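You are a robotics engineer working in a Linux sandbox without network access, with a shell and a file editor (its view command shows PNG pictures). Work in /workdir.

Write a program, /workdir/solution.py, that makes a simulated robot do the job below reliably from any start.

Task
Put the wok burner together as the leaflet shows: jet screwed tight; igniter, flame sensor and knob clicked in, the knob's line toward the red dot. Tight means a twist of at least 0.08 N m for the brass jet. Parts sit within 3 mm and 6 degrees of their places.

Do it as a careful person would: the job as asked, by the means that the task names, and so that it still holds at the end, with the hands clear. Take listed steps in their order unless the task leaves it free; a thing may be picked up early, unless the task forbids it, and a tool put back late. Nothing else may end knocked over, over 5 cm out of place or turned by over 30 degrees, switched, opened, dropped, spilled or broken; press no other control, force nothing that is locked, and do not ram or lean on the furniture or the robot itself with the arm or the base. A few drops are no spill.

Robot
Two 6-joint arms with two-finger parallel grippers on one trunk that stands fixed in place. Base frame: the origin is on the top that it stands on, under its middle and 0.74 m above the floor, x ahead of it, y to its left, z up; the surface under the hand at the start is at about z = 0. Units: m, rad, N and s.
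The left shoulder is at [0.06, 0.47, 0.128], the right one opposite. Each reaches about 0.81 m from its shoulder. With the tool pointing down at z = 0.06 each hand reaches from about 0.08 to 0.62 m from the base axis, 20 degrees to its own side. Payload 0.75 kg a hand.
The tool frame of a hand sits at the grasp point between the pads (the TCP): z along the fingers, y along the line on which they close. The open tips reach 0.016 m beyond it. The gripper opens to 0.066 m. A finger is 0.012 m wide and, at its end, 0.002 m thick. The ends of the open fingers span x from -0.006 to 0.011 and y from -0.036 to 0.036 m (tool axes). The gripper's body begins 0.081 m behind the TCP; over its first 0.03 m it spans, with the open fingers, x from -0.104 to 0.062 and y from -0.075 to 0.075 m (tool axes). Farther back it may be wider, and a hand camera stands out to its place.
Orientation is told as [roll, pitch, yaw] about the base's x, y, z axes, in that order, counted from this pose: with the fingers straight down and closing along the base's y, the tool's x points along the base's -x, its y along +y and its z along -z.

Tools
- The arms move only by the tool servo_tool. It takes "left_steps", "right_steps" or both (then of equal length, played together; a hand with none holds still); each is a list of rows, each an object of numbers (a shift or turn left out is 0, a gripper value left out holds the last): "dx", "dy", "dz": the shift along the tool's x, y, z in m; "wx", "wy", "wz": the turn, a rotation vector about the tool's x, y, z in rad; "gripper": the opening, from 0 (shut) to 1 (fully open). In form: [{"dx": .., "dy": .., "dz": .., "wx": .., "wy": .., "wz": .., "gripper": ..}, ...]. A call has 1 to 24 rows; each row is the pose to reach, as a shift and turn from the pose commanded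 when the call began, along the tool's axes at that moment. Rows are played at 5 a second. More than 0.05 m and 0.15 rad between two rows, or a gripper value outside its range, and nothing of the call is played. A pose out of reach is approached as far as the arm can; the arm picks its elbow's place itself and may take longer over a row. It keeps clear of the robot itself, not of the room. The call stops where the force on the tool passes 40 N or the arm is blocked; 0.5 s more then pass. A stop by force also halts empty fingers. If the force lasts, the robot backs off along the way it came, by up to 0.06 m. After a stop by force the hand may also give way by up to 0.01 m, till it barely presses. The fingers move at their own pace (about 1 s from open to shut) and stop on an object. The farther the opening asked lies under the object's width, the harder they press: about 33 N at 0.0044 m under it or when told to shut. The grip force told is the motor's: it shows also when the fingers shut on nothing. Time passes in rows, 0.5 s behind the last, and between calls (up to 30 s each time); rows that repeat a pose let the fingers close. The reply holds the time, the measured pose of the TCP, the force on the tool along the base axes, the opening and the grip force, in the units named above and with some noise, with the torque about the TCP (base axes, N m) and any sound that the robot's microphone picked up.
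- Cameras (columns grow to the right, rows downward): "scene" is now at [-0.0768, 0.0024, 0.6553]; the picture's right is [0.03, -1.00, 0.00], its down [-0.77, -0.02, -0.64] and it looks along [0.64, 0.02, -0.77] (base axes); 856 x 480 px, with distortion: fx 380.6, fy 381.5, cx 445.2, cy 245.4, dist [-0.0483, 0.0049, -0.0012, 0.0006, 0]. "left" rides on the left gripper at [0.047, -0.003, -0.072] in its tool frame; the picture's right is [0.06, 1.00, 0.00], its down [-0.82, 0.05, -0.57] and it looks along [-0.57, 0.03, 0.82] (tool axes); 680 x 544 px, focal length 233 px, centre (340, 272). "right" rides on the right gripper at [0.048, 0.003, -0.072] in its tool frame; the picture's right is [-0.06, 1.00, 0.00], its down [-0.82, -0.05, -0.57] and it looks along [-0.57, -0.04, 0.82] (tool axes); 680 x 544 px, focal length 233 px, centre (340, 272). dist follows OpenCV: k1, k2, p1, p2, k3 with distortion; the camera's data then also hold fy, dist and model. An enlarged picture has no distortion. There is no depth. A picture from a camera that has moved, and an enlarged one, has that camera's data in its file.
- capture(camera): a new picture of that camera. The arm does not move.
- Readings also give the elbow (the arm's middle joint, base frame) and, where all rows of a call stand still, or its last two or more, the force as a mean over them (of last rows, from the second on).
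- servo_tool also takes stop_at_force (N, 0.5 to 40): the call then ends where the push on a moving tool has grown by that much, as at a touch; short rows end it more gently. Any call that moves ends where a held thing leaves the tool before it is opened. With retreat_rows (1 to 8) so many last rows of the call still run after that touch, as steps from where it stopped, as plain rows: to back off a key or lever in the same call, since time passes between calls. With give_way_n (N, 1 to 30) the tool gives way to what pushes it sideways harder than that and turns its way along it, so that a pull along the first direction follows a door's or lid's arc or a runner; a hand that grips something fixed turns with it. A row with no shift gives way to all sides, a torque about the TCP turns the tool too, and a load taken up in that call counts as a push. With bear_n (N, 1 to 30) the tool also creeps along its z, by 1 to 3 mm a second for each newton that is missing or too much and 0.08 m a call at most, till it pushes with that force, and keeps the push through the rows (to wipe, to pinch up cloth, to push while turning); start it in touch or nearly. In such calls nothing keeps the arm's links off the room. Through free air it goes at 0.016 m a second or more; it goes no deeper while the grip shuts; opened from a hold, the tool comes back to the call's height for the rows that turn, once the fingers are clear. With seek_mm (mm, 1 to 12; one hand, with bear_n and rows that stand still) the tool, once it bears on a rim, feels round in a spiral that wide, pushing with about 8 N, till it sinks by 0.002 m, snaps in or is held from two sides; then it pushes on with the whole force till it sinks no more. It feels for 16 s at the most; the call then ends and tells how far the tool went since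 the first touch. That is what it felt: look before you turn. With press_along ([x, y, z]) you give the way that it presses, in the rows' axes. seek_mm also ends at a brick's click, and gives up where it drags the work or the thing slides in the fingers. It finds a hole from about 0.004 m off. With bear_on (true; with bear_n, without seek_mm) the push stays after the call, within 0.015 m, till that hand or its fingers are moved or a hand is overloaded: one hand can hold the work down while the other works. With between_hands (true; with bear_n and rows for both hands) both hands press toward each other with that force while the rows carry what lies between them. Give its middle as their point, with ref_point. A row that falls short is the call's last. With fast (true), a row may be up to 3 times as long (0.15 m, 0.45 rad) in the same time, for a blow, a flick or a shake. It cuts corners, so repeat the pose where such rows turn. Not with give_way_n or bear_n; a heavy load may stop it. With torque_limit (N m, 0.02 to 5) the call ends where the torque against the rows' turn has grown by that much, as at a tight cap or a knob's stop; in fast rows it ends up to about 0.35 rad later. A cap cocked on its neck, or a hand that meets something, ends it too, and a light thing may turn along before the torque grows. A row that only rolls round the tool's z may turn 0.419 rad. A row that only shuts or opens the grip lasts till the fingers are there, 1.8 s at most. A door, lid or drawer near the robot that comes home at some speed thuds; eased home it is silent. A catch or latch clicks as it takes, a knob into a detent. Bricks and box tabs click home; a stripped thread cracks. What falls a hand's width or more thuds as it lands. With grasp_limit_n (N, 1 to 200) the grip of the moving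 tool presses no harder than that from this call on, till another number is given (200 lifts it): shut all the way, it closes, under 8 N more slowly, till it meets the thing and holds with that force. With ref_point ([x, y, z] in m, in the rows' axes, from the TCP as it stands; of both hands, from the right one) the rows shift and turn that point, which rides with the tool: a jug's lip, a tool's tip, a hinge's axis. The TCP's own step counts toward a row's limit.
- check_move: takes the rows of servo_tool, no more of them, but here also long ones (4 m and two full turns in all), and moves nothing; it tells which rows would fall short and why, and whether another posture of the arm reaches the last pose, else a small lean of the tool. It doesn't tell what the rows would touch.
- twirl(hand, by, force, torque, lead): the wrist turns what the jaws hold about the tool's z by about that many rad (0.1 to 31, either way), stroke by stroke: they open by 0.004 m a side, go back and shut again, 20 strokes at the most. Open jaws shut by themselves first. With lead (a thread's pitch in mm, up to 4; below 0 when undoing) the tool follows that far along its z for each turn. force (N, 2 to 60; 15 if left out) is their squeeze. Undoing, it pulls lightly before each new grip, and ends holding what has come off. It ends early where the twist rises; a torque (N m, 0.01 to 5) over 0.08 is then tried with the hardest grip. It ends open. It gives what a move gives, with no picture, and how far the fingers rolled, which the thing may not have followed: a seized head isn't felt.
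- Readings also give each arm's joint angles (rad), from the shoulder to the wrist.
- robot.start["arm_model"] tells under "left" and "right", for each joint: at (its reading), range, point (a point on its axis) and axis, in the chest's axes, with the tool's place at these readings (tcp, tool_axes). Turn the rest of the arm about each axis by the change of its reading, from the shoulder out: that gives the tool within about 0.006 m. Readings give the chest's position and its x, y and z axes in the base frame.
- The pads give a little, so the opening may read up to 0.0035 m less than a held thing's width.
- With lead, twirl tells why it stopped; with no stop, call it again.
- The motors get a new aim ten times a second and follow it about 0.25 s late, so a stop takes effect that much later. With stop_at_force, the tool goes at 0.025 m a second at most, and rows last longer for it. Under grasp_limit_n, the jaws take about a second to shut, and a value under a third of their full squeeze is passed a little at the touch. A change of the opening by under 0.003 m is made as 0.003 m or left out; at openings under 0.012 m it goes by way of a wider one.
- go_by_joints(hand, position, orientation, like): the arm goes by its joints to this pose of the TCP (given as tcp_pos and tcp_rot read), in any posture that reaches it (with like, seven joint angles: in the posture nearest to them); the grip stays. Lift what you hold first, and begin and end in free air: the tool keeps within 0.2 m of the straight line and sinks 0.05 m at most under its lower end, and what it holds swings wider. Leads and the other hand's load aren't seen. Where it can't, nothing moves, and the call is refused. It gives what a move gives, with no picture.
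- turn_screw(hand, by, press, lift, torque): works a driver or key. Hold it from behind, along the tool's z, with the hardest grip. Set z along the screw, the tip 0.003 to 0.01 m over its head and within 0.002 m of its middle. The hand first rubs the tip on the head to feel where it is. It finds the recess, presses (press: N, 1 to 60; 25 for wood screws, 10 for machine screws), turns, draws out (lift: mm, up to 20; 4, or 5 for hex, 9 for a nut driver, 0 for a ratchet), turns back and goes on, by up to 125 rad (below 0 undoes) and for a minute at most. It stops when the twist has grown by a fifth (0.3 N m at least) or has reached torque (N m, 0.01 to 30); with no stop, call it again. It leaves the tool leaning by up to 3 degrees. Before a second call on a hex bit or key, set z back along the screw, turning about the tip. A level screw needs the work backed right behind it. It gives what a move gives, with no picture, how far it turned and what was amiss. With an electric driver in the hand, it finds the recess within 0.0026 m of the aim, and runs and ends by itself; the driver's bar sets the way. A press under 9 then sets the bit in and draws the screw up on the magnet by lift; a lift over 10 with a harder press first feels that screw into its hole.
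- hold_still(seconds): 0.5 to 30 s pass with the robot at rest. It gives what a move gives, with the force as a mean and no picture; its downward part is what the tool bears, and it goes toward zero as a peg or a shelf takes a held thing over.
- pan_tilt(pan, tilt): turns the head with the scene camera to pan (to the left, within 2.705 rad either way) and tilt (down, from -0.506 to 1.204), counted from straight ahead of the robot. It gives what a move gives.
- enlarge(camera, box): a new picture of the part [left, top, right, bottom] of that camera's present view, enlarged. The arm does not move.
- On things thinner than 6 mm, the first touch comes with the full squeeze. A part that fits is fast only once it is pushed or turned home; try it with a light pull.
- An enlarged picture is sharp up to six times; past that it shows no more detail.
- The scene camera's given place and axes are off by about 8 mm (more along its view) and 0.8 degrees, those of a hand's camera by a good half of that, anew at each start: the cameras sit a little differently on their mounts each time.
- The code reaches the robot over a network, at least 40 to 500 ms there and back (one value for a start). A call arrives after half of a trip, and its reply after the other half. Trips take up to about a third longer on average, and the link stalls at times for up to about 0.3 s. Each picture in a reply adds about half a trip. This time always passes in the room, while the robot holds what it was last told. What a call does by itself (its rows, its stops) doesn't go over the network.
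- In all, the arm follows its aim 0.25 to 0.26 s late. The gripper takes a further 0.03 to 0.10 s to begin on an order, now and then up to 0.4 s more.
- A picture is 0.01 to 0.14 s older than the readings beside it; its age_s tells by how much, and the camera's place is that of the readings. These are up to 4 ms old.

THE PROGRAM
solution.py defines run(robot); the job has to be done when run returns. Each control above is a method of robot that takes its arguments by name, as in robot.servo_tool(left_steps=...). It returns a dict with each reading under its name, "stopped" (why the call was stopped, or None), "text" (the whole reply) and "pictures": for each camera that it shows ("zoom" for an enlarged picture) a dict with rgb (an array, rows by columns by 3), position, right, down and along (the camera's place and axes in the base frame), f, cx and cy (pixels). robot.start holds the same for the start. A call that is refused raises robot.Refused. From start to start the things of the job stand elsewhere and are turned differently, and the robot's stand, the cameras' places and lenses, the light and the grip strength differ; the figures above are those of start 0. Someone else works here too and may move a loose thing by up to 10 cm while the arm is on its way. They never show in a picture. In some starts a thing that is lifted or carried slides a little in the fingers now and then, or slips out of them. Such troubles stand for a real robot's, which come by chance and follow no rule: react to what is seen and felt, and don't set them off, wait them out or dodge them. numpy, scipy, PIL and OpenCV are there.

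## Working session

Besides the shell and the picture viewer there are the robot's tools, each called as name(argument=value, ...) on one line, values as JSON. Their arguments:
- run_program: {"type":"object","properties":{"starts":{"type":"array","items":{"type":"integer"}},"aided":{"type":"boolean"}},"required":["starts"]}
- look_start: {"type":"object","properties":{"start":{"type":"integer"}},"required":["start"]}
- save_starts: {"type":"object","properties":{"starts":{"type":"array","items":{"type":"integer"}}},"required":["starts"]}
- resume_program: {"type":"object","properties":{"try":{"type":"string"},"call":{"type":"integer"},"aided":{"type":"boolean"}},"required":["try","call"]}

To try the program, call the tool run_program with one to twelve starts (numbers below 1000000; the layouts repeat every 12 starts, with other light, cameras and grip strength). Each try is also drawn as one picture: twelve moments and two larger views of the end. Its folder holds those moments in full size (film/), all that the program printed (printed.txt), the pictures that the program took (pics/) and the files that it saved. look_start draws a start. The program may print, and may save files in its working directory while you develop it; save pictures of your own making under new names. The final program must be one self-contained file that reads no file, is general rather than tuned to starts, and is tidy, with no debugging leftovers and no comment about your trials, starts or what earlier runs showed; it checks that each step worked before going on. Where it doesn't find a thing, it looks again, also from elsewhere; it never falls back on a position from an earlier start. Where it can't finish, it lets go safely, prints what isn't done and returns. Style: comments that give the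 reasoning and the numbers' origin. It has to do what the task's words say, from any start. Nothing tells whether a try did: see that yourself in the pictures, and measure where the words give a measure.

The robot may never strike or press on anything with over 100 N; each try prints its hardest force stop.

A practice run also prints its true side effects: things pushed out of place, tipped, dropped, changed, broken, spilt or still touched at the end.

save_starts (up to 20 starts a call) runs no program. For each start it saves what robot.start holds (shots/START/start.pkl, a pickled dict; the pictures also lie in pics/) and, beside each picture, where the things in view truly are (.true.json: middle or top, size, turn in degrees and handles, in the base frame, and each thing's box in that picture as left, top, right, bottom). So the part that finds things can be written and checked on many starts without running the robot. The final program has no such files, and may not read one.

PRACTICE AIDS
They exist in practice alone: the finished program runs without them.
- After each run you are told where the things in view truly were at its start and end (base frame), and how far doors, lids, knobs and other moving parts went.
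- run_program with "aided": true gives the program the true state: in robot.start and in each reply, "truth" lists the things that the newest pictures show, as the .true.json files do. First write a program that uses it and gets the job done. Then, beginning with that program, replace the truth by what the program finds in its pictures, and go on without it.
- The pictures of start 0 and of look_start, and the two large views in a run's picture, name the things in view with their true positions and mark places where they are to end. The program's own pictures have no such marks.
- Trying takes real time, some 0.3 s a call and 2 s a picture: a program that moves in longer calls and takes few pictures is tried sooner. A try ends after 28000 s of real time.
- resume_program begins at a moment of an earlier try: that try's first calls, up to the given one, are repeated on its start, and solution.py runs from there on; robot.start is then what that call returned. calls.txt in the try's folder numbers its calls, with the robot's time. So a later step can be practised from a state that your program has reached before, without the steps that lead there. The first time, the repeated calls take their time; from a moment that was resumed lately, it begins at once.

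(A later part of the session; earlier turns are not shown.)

```bash
cd /workdir; ls; wc src/*.py tools/*; cat src/a_geom.py src/b_vision.py
```

```text
pics
runs
shots
solution.py
src
start0
tools
    299    1630   11995 src/a_geom.py
    231    1438   11808 src/b_vision.py
    163    1236    8800 src/c_shapes.py
    377    2302   18761 src/d_arm.py
    277    1855   14503 src/e_find.py
    199    1379   10787 src/f_plan.py
    191    1280   10252 src/g_see.py
    263    1395   11393 src/h_work.py
      0       0       0 tools/__pycache__
     26      98    1712 tools/ba.py
     41     124    2293 tools/dev.py
     27      83    1092 tools/devlog.py
      6      44     435 tools/ed.py
    100     454    6617 tools/hooks.py
     17      41     843 tools/k.py
      3      23     132 tools/last.sh
      3      21     188 tools/log.sh
     14      48     597 tools/mont.py
   2237   13451  112208 total
import collections
import copy
import functools
import itertools

import cv2
import numpy as np
from scipy import ndimage, sparse
from scipy.linalg import block_diag
from scipy.spatial import ConvexHull
from scipy.spatial.distance import cdist
from scipy.spatial.transform import Rotation

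MM = 1e-3
DEG = np.pi / 180
X, Y, Z = np.eye(3)


# ----------------------------------------------------------------------------- poses
# A pose is a 4 x 4 matrix. A twist is a shift and a rotation vector, in that order.

def unit(v):
    v = np.asarray(v, float)
    return v / (np.linalg.norm(v, axis=-1, keepdims=True) + 1e-12)


def length(v):
    return float(np.linalg.norm(v))


def angle_between(a, b):
    return float(np.arccos(np.clip(unit(a) @ unit(b), -1, 1)))


def wrap(angle, period=2 * np.pi):
    return (angle + period / 2) % period - period / 2


def heading(angle):
    return np.array([np.cos(angle), np.sin(angle), 0.0])


def bearing(v):
    return float(np.arctan2(v[1], v[0]))


def turn(vector):
    return cv2.Rodrigues(np.asarray(vector, float))[0]


def turn_vector(matrix):
    return Rotation.from_matrix(matrix).as_rotvec()


def turn_onto(a, b):
    """The smallest rotation that takes direction a to direction b."""
    axis = np.cross(a, b)
    if length(axis) < 1e-9:
        axis = np.cross(a, X if abs(a[0]) < 0.9 else Y)
    return turn(unit(axis) * angle_between(a, b))


def pose(position=(0, 0, 0), rotation=np.eye(3)):
    T = np.eye(4)
    T[:3, :3], T[:3, 3] = rotation, position
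    return T


def inverse(T):
    return pose(-T[:3, :3].T @ T[:3, 3], T[:3, :3].T)


def carry(T, points):
    return np.asarray(points, float) @ T[:3, :3].T + T[:3, 3]


def shifted(T, shift):
    return pose(shift) @ T


def levelled(T, height):
    return pose(np.r_[T[:2, 3], height], turn(bearing(T[:3, 0]) * Z))


def motion(twist, pivot):
    """The rigid motion that turns about pivot and then shifts."""
    R = turn(twist[3:])
    return pose(pivot - R @ pivot + twist[:3], R)


def twist_of(M, pivot):
    return np.r_[carry(M, pivot) - pivot, turn_vector(M[:3, :3])]


def twist_between(A, B):
    return twist_of(B @ inverse(A), A[:3, 3])


def blend(A, B, share):
    return motion(share * twist_between(A, B), A[:3, 3]) @ A


# ----------------------------------------------------------------------------- solids
# Every thing is a few turned or flat-faced solids. A solid tells which of its edges can
# show from a point of view, and where it cuts a ray; that is all that the vision needs.

CREASE = np.cos(25 * DEG)   # faces that meet more flatly than this show no edge


class Turned:
    """A solid of revolution. The profile (radius, height; mm) runs counter-clockwise."""

    def __init__(self, profile, at=(0, 0)):
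        self.a = np.array(profile, float) * MM
        self.b = np.roll(self.a, -1, axis=0)
        self.at = np.r_[at, 0] * MM
        self.normal = unit((self.b - self.a)[:, ::-1] * [1, -1])
        radius, low, high = self.a[:, 0].max(), self.a[:, 1].min(), self.a[:, 1].max()
        self.middle = self.at + Z * (low + high) / 2
        self.reach = np.hypot(radius, (high - low) / 2)

    def edges(self, eye, spacing):
        """Lists (points, tangents, outward); outward is zero except on the outline."""
        eye = eye - self.at
        found = []
        for (r, z), end, before, after in zip(self.a, self.b, np.roll(self.normal, 1, 0),
                                              self.normal):
            if r > 0:
                angles = np.linspace(0, 2 * np.pi, max(10, int(2 * np.pi * r / spacing)), False)
                radial = np.c_[np.cos(angles), np.sin(angles), 0 * angles]
                sight = np.c_[radial @ eye - r, np.full(len(angles), eye[2] - z)]
                one, two = sight @ before > 0, sight @ after > 0
                outline = (one != two) & (before[0] * after[1] > before[1] * after[0])
                keep = outline | (one & two & (before @ after < CREASE))
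                out = (radial * (before + after)[0] + Z * (before + after)[1]) * outline[:, None]
                tangent = radial[:, [1, 0, 2]] * [-1, 1, 0]
                found.append(((self.at + r * radial + z * Z)[keep], tangent[keep], out[keep]))
            if abs(after[0]) > 0.2 and r + end[0] > 0:
                # The two lines along which the sight grazes a cylinder or cone.
                cosine = (r - after[1] / after[0] * (eye[2] - z)) / (length(eye[:2]) + 1e-9)
                count = int(length(end - (r, z)) / spacing + 0.5)
                if abs(cosine) < 1 and count:
                    share = (np.arange(count)[:, None] + 0.5) / count
                    for side in (1, -1):
                        radial = heading(bearing(eye) + side * np.arccos(cosine))
                        p, q = r * radial + z * Z, end[0] * radial + end[1] * Z
                        found.append((self.at + p + share * (q - p), unit(q - p) + 0 * share,
                                      after[0] * radial + after[1] * Z + 0 * share))
        return found

    def cut(self, origins, rays):
        """How far along each ray its first crossing of the surface lies (inf: none)."""
        o, d = (origins - self.at)[:, :, None], rays[:, :, None]
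        (r0, z0), (r1, z1) = self.a.T, self.b.T
        level = z0 == z1
        with np.errstate(all="ignore"):
            t = (z0[level] - o[:, 2]) / d[:, 2]
            r = np.hypot(o[:, 0] + t * d[:, 0], o[:, 1] + t * d[:, 1])
            cuts = [np.where((t > 0) & ((r - r0[level]) * (r - r1[level]) <= 0), t, np.inf)]
            r0, z0, r1, z1 = (v[~level & (r0 + r1 > 0)] for v in (r0, z0, r1, z1))
            slope = (r1 - r0) / (z1 - z0)
            start, rate = r0 + slope * (o[:, 2] - z0), slope * d[:, 2]
            a = d[:, 0] ** 2 + d[:, 1] ** 2 - rate ** 2
            b = o[:, 0] * d[:, 0] + o[:, 1] * d[:, 1] - start * rate
            root = np.sqrt(b * b - a * (o[:, 0] ** 2 + o[:, 1] ** 2 - start ** 2))
            for t in ((-b - root) / a, (-b + root) / a):
                z = o[:, 2] + t * d[:, 2]
                cuts.append(np.where((t > 0) & ((z - z0) * (z - z1) <= 0), t, np.inf))
        return np.hstack(cuts).min(1)

    def distance(self, points):
        """Distance from the surface, below zero inside."""
        p = points - self.at
        p = np.c_[np.hypot(p[:, 0], p[:, 1]), p[:, 2]][:, None] - self.a
        side = self.b - self.a
        share = np.clip((p * side).sum(2) / (side * side).sum(1), 0, 1)
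        gaps = np.linalg.norm(p - share[..., None] * side, axis=2)
        spans = (p[..., 1] >= 0) != (p[..., 1] >= side[:, 1])
        before = (p[..., 0] * side[:, 1] < p[..., 1] * side[:, 0]) == (side[:, 1] > 0)
        inside = (spans & before).sum(1) % 2
        return gaps[:, self.a[:, 0] + self.b[:, 0] > 0].min(1) * (1 - 2 * inside)

    def surface(self, spacing):
        circles = []
        for a, b in zip(self.a, self.b):
            for r, z in np.linspace(a, b, int(length(b - a) / spacing) + 1, False):
                angles = np.linspace(0, 2 * np.pi, int(2 * np.pi * r / spacing) + 4, False)
                if r > 0:
                    circles.append(np.c_[r * np.cos(angles), r * np.sin(angles), z + 0 * angles])
        return np.vstack(circles) + self.at


class Block:
    """The convex hull of some corners (mm)."""

    def __init__(self, corners, creases=True):
        self.corners = np.array(corners, float) * MM
        hull = ConvexHull(self.corners)
        self.planes = np.unique(hull.equations.round(7), axis=0)
        self.middle = self.corners.mean(0)
        self.reach = np.linalg.norm(self.corners - self.middle, axis=1).max()
        self.triangles = self.corners[hull.simplices]
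        self.lines = []
        for i, neighbours in enumerate(hull.neighbors):
            for k, j in enumerate(neighbours):
                one, two = hull.equations[[i, j], :3]
                if i < j and one @ two < 0.99999:
                    p, q = self.corners[np.delete(hull.simplices[i], k)]
                    self.lines.append((p, q, one, two, creases and one @ two < CREASE))

    def edges(self, eye, spacing):
        found = []
        for p, q, one, two, sharp in self.lines:
            facing = int(one @ (eye - p) > 0) + int(two @ (eye - p) > 0)
            count = int(length(q - p) / spacing + 0.5)
            if count and (facing == 1 or (facing == 2 and sharp)):
                share = (np.arange(count)[:, None] + 0.5) / count
                found.append((p + share * (q - p), unit(q - p) + 0 * share,
                              (one + two) * (facing == 1) + 0 * share))
        return found

    def cut(self, origins, rays):
        rate = rays @ self.planes[:, :3].T + 1e-15
        t = -(origins @ self.planes[:, :3].T + self.planes[:, 3]) / rate
        enter = np.where(rate < 0, t, 0).max(1).clip(0)
        leave = np.where(rate > 0, t, np.inf).min(1)
        return np.where(enter < leave, enter, np.inf)

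    def distance(self, points):
        return (points @ self.planes[:, :3].T + self.planes[:, 3]).max(1)

    def surface(self, spacing):
        points = [self.corners]
        points += [np.linspace(p, q, int(length(q - p) / spacing) + 2) for p, q, *_ in self.lines]
        for triangle in self.triangles:
            n = int(np.ptp(triangle, axis=0).max() / spacing) + 1
            shares = [(i, j, n - i - j) for i in range(n + 1) for j in range(n + 1 - i)]
            points.append(np.array(shares) @ triangle / n)
        points = np.vstack(points)
        first = np.unique((points / spacing).round(), axis=0, return_index=True)[1]
        return points[np.union1d(first, np.arange(len(self.corners)))]


def box(xs, ys, zs, angle=0.0, **kind):
    return Block(np.array(list(itertools.product(xs, ys, zs))) @ turn(angle * Z).T, **kind)


class Body:
    """Solids that move as one, and where they are."""

    def __init__(self, solids, T=None, spacing=1.5 * MM):
        self.solids, self.T, self.spacing = solids, T, spacing
        self.middles = np.array([solid.middle for solid in solids])
        self.reaches = np.array([solid.reach for solid in solids])

    def at(self, T):
        twin = copy.copy(self)
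        twin.T = T
        return twin

    def surface(self, spacing):
        return np.vstack([solid.surface(spacing) for solid in self.solids])

    def edges(self, eye):
        eye = carry(inverse(self.T), eye)
        found = [e for solid in self.solids for e in solid.edges(eye, self.spacing)]
        points, tangents, outward = (np.vstack(column) for column in zip(*found))
        R = self.T[:3, :3]
        return carry(self.T, points), tangents @ R.T, outward @ R.T

    def cut(self, origins, rays):
        """For unit rays: the distance to the first surface."""
        origins, rays = carry(inverse(self.T), origins) + 0 * rays, rays @ self.T[:3, :3]
        along = (self.middles @ rays.T - (origins * rays).sum(1)).clip(0)
        passes = cdist(self.middles, origins, "sqeuclidean") - along ** 2
        near = passes <= 1.01 * self.reaches[:, None] ** 2
        first = np.full(len(rays), np.inf)
        for k in np.flatnonzero(near.any(1)):
            some = near[k]
            first[some] = np.minimum(first[some], self.solids[k].cut(origins[some], rays[some]))
        return first

    def distance(self, points, limit):
        """Distance of each point from the body, as far as it is under the limit."""
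        points = carry(inverse(self.T), points)
        near = cdist(self.middles, points) < self.reaches[:, None] + limit
        least = np.full(len(points), limit)
        for k in np.flatnonzero(near.any(1)):
            some = near[k]
            least[some] = np.minimum(least[some], self.solids[k].distance(points[some]))
        return least


def first_cut(bodies, origins, rays):
    return np.min([body.cut(origins, rays) for body in bodies], axis=0)


def distances(bodies, points, limit=0.05):
    return np.min([body.distance(points, limit) for body in bodies], axis=0)
# ----------------------------------------------------------------------------- pictures

DIRECTIONS = 8      # edge directions that are told apart in the coarse search
EDGE = 0.045        # slope of the log colour per pixel at which an edge counts half


def camera_pose(picture):
    axes = np.c_[picture["right"], picture["down"], picture["along"]]
    return pose(picture["position"], Rotation.from_matrix(axes).as_matrix())


class View:
    """A picture without distortion and the best known pose T of its camera."""

    def __init__(self, picture, T):
        self.rgb, self.f, self.T = np.asarray(picture["rgb"]), picture["f"], T
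        # The cameras count from the corner of the first pixel, arrays from its middle.
        self.centre = np.array([picture["cx"], picture["cy"]]) - 0.5
        self.size = np.array(self.rgb.shape[1::-1])
        # In logarithms an edge is as strong in the shade as in the light; the added
        # constant keeps the grain of black areas down.
        self.levels = [np.log(cv2.GaussianBlur(self.rgb.astype(np.float32), (0, 0), 0.8) + 30)]
        self.responses = {}

    @property
    def eye(self):
        return self.T[:3, 3]

    def level(self, k):
        """The picture halved k times."""
        while len(self.levels) <= k:
            self.levels.append(cv2.pyrDown(self.levels[-1]))
        return self.levels[k]

    def project(self, points):
        local = carry(inverse(self.T), points)
        depth = np.maximum(local[..., 2], 1e-4)
        return self.f * local[..., :2] / depth[..., None] + self.centre, depth

    def rays(self, pixels):
        flat = (np.atleast_2d(pixels) - self.centre) / self.f
        return unit(np.c_[flat, np.ones(len(flat))]) @ self.T[:3, :3].T

    def shows(self, points, margin=3):
        pixels, depth = self.project(points)
        return (depth > 0.02) & ((pixels > margin) & (pixels < self.size - 1 - margin)).all(-1)

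    def response(self, k):
        """For each direction a map from 0 to 1: is there an edge with that normal close by?"""
        if k not in self.responses:
            gx, gy = (cv2.Sobel(self.level(k), -1, *d, scale=1 / 8) for d in ((1, 0), (0, 1)))
            xx, yy, xy = (gx * gx).sum(2), (gy * gy).sum(2), (gx * gy).sum(2)
            maps = []
            for angle in np.arange(DIRECTIONS) * 2 * np.pi / DIRECTIONS:
                match = (float(np.cos(angle)) * (xx - yy) + float(np.sin(angle)) * 2 * xy)
                match = (match / (xx + yy + EDGE ** 2)).clip(0) ** 2
                match[[0, -1]], match[:, [0, -1]] = 0, 0
                maps.append(match)
            self.responses[k] = np.array(maps)
        return self.responses[k]


class Lens:
    """Takes whole or enlarged pictures with one camera."""

    def __init__(self, robot, name):
        self.robot, self.name = robot, name
        self.frame = View(robot.start["pictures"][name], None)

    def shoot(self, T, points=None):
        """With points: enlarged till they just fit, as seen from camera pose T, by six at most."""
        if points is None:
            return self.robot.capture(camera=self.name)["pictures"][self.name]
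        self.frame.T, size = T, self.frame.size
        pixels = self.frame.project(points)[0].clip(0, size)
        half = size * np.clip((np.ptp(pixels, axis=0) / size).max(), 1 / 6, 1) / 2
        middle = ((pixels.min(0) + pixels.max(0)) / 2).clip(half, size - half)
        area = np.r_[middle - half, middle + half].round().astype(int).tolist()
        return self.robot.enlarge(camera=self.name, box=area)["pictures"]["zoom"]


class Trace:
    """The edges of some bodies as one view should show them, and how they move in it
    when the bodies move by a twist about the pivot."""

    def __init__(self, view, bodies, blockers, pivot):
        self.view = view
        parts = [body.edges(view.eye) for body in bodies]
        points, tangents, outward = (np.vstack(column) for column in zip(*parts))
        keep = np.flatnonzero(view.shows(points))
        for body in list(bodies) + list(blockers):
            rays = unit(view.eye - points[keep])
            # Started a little off the surface, or an edge would hide itself.
            starts = points[keep] + 0.3 * MM * rays + 0.05 * MM * outward[keep]
            # The last 35 mm before a hand's camera are its own housing.
            free = np.linalg.norm(view.eye - starts, axis=1) - 35 * MM
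            keep = keep[body.cut(starts, rays) > free]
        self.points, self.tangents, self.outward = points[keep], tangents[keep], outward[keep]
        self.place(np.eye(4), pivot)

    def place(self, M, pivot):
        view, points = self.view, carry(M, self.points)
        self.pixels, depth = view.project(points)
        self.scale = view.f / depth
        right, down, along = view.T[:3, :3].T
        flat = (self.pixels - view.centre) / view.f
        by_shift = (np.array([right, down]) - flat[..., None] * along) * self.scale[:, None, None]
        by_turn = np.cross((points - carry(M, pivot))[:, None], by_shift)
        self.rates = np.concatenate([by_shift, by_turn], axis=2)
        tangents = np.einsum("nij,nj->ni", by_shift, self.tangents @ M[:3, :3].T)
        self.normals = unit(tangents[:, ::-1] * [1, -1])

    def scores(self, twists, grain, most=250):
        """For each twist the share of edge points that land within about grain (m) of an
        edge of their own direction."""
        some = np.linspace(0, len(self.points) - 1, min(most, len(self.points))).astype(int)
        k = int(np.clip(np.round(np.log2(np.median(self.scale) * grain / 1.5)), 0, 4))
        maps = self.view.response(k)
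        normals = self.normals[some]
        direction = np.round(np.arctan2(normals[:, 1], normals[:, 0]) / np.pi * DIRECTIONS)
        pixels = self.pixels[some, :, None] + self.rates[some] @ twists.T
        u, v = (pixels / 2 ** k + 0.5).astype(np.int32).transpose(1, 0, 2)
        return maps[direction.astype(int)[:, None] % DIRECTIONS,
                    v.clip(0, maps.shape[1] - 1), u.clip(0, maps.shape[2] - 1)].mean(0)

    def measure(self, reach):
        """Looks along each point's normal for the likeliest edge within about reach (m).
        Gives its offset and the reach in pixels, and its strength from 0 to 1."""
        reach = np.maximum(self.scale * reach, 1.0)
        k = int(np.clip(np.log2(np.median(reach) / 2.5), 0, 3))
        steps = np.arange(-12, 13)
        sideways = self.normals[:, ::-1] * [1, -1]
        strips = []
        for side in (-1.5, 0, 1.5):
            at = ((self.pixels / 2 ** k + side * sideways)[:, None]
                  + steps[:, None] * self.normals[:, None]).astype(np.float32)
            strips.append(cv2.remap(self.view.level(k), at[..., 0], at[..., 1],
                                    cv2.INTER_LINEAR, borderMode=cv2.BORDER_REPLICATE))
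        mean = sum(strips) / 3
        across = np.linalg.norm(mean[:, 3:-1] - mean[:, 1:-3], axis=2) / 2
        lengthwise = np.linalg.norm(strips[2] - strips[0], axis=2)[:, 2:-2] / 3
        # The place is taken from the plain values: logarithms would push it to the dark side.
        slope = np.linalg.norm(np.exp(mean[:, 2:]) - np.exp(mean[:, :-2]), axis=2)
        before, here, after = slope[:, :-2], slope[:, 1:-1], slope[:, 2:]
        peak = (here >= before) & (here > after)
        between = 0.5 * (after - before) / np.maximum(2 * here - before - after, 1e-9) * peak
        offsets = (steps[2:-2] + between) * 2 ** k
        strength = peak * across ** 2 / (across ** 2 + 4 * lengthwise ** 2 + EDGE ** 2)
        best = (strength * np.exp(-0.5 * (offsets / reach[:, None]) ** 2)).argmax(1)
        rows = np.arange(len(best))
        return offsets[rows, best], reach, strength[rows, best]


def spread(shift, tilt, spin=None, axes=np.eye(3)):
    """How unsure a pose is: a matrix that makes twists of unit normal noise."""
    tilt = np.broadcast_to(tilt, 2)
    S = np.zeros((6, 6))
    S[:3, :3] = axes * np.broadcast_to(shift, 3)
    S[3:, 3:] = axes * np.r_[tilt, tilt[0] if spin is None else spin]
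    return S


class Fit:
    """Moves some bodies as one until their edges lie on those in the views.

    M is that motion, support the share of the visible edges that were found, and
    cover the covariance of the twist that is left about the pivot."""

    def __init__(self, views, bodies, blockers, pivot, unsure, grain=2 * MM, search=True):
        self.pivot, self.unsure = pivot, unsure
        self.M, self.support, self.count = np.eye(4), 0.0, 0
        self.cover = unsure @ unsure.T
        traces = self.trace(views, bodies, blockers)
        if not traces:
            return
        starts = self.search(traces, grain) if search else [np.eye(4)]
        tried = [self.refine(traces, M, grain * np.array([1, 0.7, 0.5, 0.3])) for M in starts]
        self.M = max(tried, key=lambda result: result[1])[0]
        self.traces = self.trace(views, bodies, blockers)
        if self.traces:
            reaches = np.geomspace(max(grain / 2, 0.4 * MM), 0.25 * MM, 6)
            self.M, self.support, self.cover = self.refine(self.traces, self.M, reaches)
            self.count = sum(len(trace.points) for trace in self.traces)

    def trace(self, views, bodies, blockers):
        """The edges that show after the motion so far, carried back to before it."""
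        moved, back = [body.at(self.M @ body.T) for body in bodies], inverse(self.M)
        traces = [Trace(view, moved, blockers, self.pivot) for view in views]
        for trace in traces:
            trace.points = carry(back, trace.points)
            trace.tangents = trace.tangents @ self.M[:3, :3]
        return [trace for trace in traces if len(trace.points) >= 8]

    def search(self, traces, grain, count=2500, rounds=4, kept=4):
        """Tries random twists, breeds the best, and gives a few that differ."""
        random = np.random.default_rng(0)
        shares = np.sqrt([len(trace.points) for trace in traces])
        swarm = random.normal(size=(count, 6))
        for k in range(rounds):
            twists = swarm @ self.unsure.T
            coarse = grain * (2 if k < 2 else 1)
            merit = shares @ [trace.scores(twists, coarse) for trace in traces] / shares.sum()
            order = np.argsort(0.002 * (swarm ** 2).sum(1) - merit)
            parents = swarm[order[:40]]
            swarm = np.repeat(parents, count // 80, axis=0)
            swarm = np.r_[parents, swarm + 0.4 * 0.55 ** k * random.normal(size=swarm.shape)]
        moves = np.vstack([trace.rates / trace.scale[:, None, None] for trace in traces])[::5]
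        chosen = [np.zeros(6)]
        for twist in twists[order[:150]]:
            if len(chosen) < kept and all(
                    np.sqrt(((moves @ (twist - other)) ** 2).sum(1).mean()) > grain / 2
                    for other in chosen):
                chosen.append(twist)
        return [motion(twist, self.pivot) for twist in chosen]

    def refine(self, traces, M, reaches):
        """Least squares on the distances to the nearest edges, with a shrinking reach."""
        prior = np.linalg.inv(self.unsure @ self.unsure.T)
        for reach in reaches:
            H, g, found = prior.copy(), -prior @ twist_of(M, self.pivot), []
            for trace in traces:
                trace.place(M, self.pivot)
                offset, pixels, strength = trace.measure(reach)
                found.append(strength * np.exp(-0.5 * (offset / pixels) ** 2))
                J = np.einsum("ni,nij->nj", trace.normals, trace.rates)
                weighted = J.T * (found[-1] * strength / pixels ** 2)
                H, g = H + weighted @ J, g + weighted @ offset
            M = motion(np.linalg.solve(H, g), carry(M, self.pivot)) @ M
        return M, float(np.concatenate(found).mean()), np.linalg.inv(H)

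wc: tools/__pycache__: Is a directory
```

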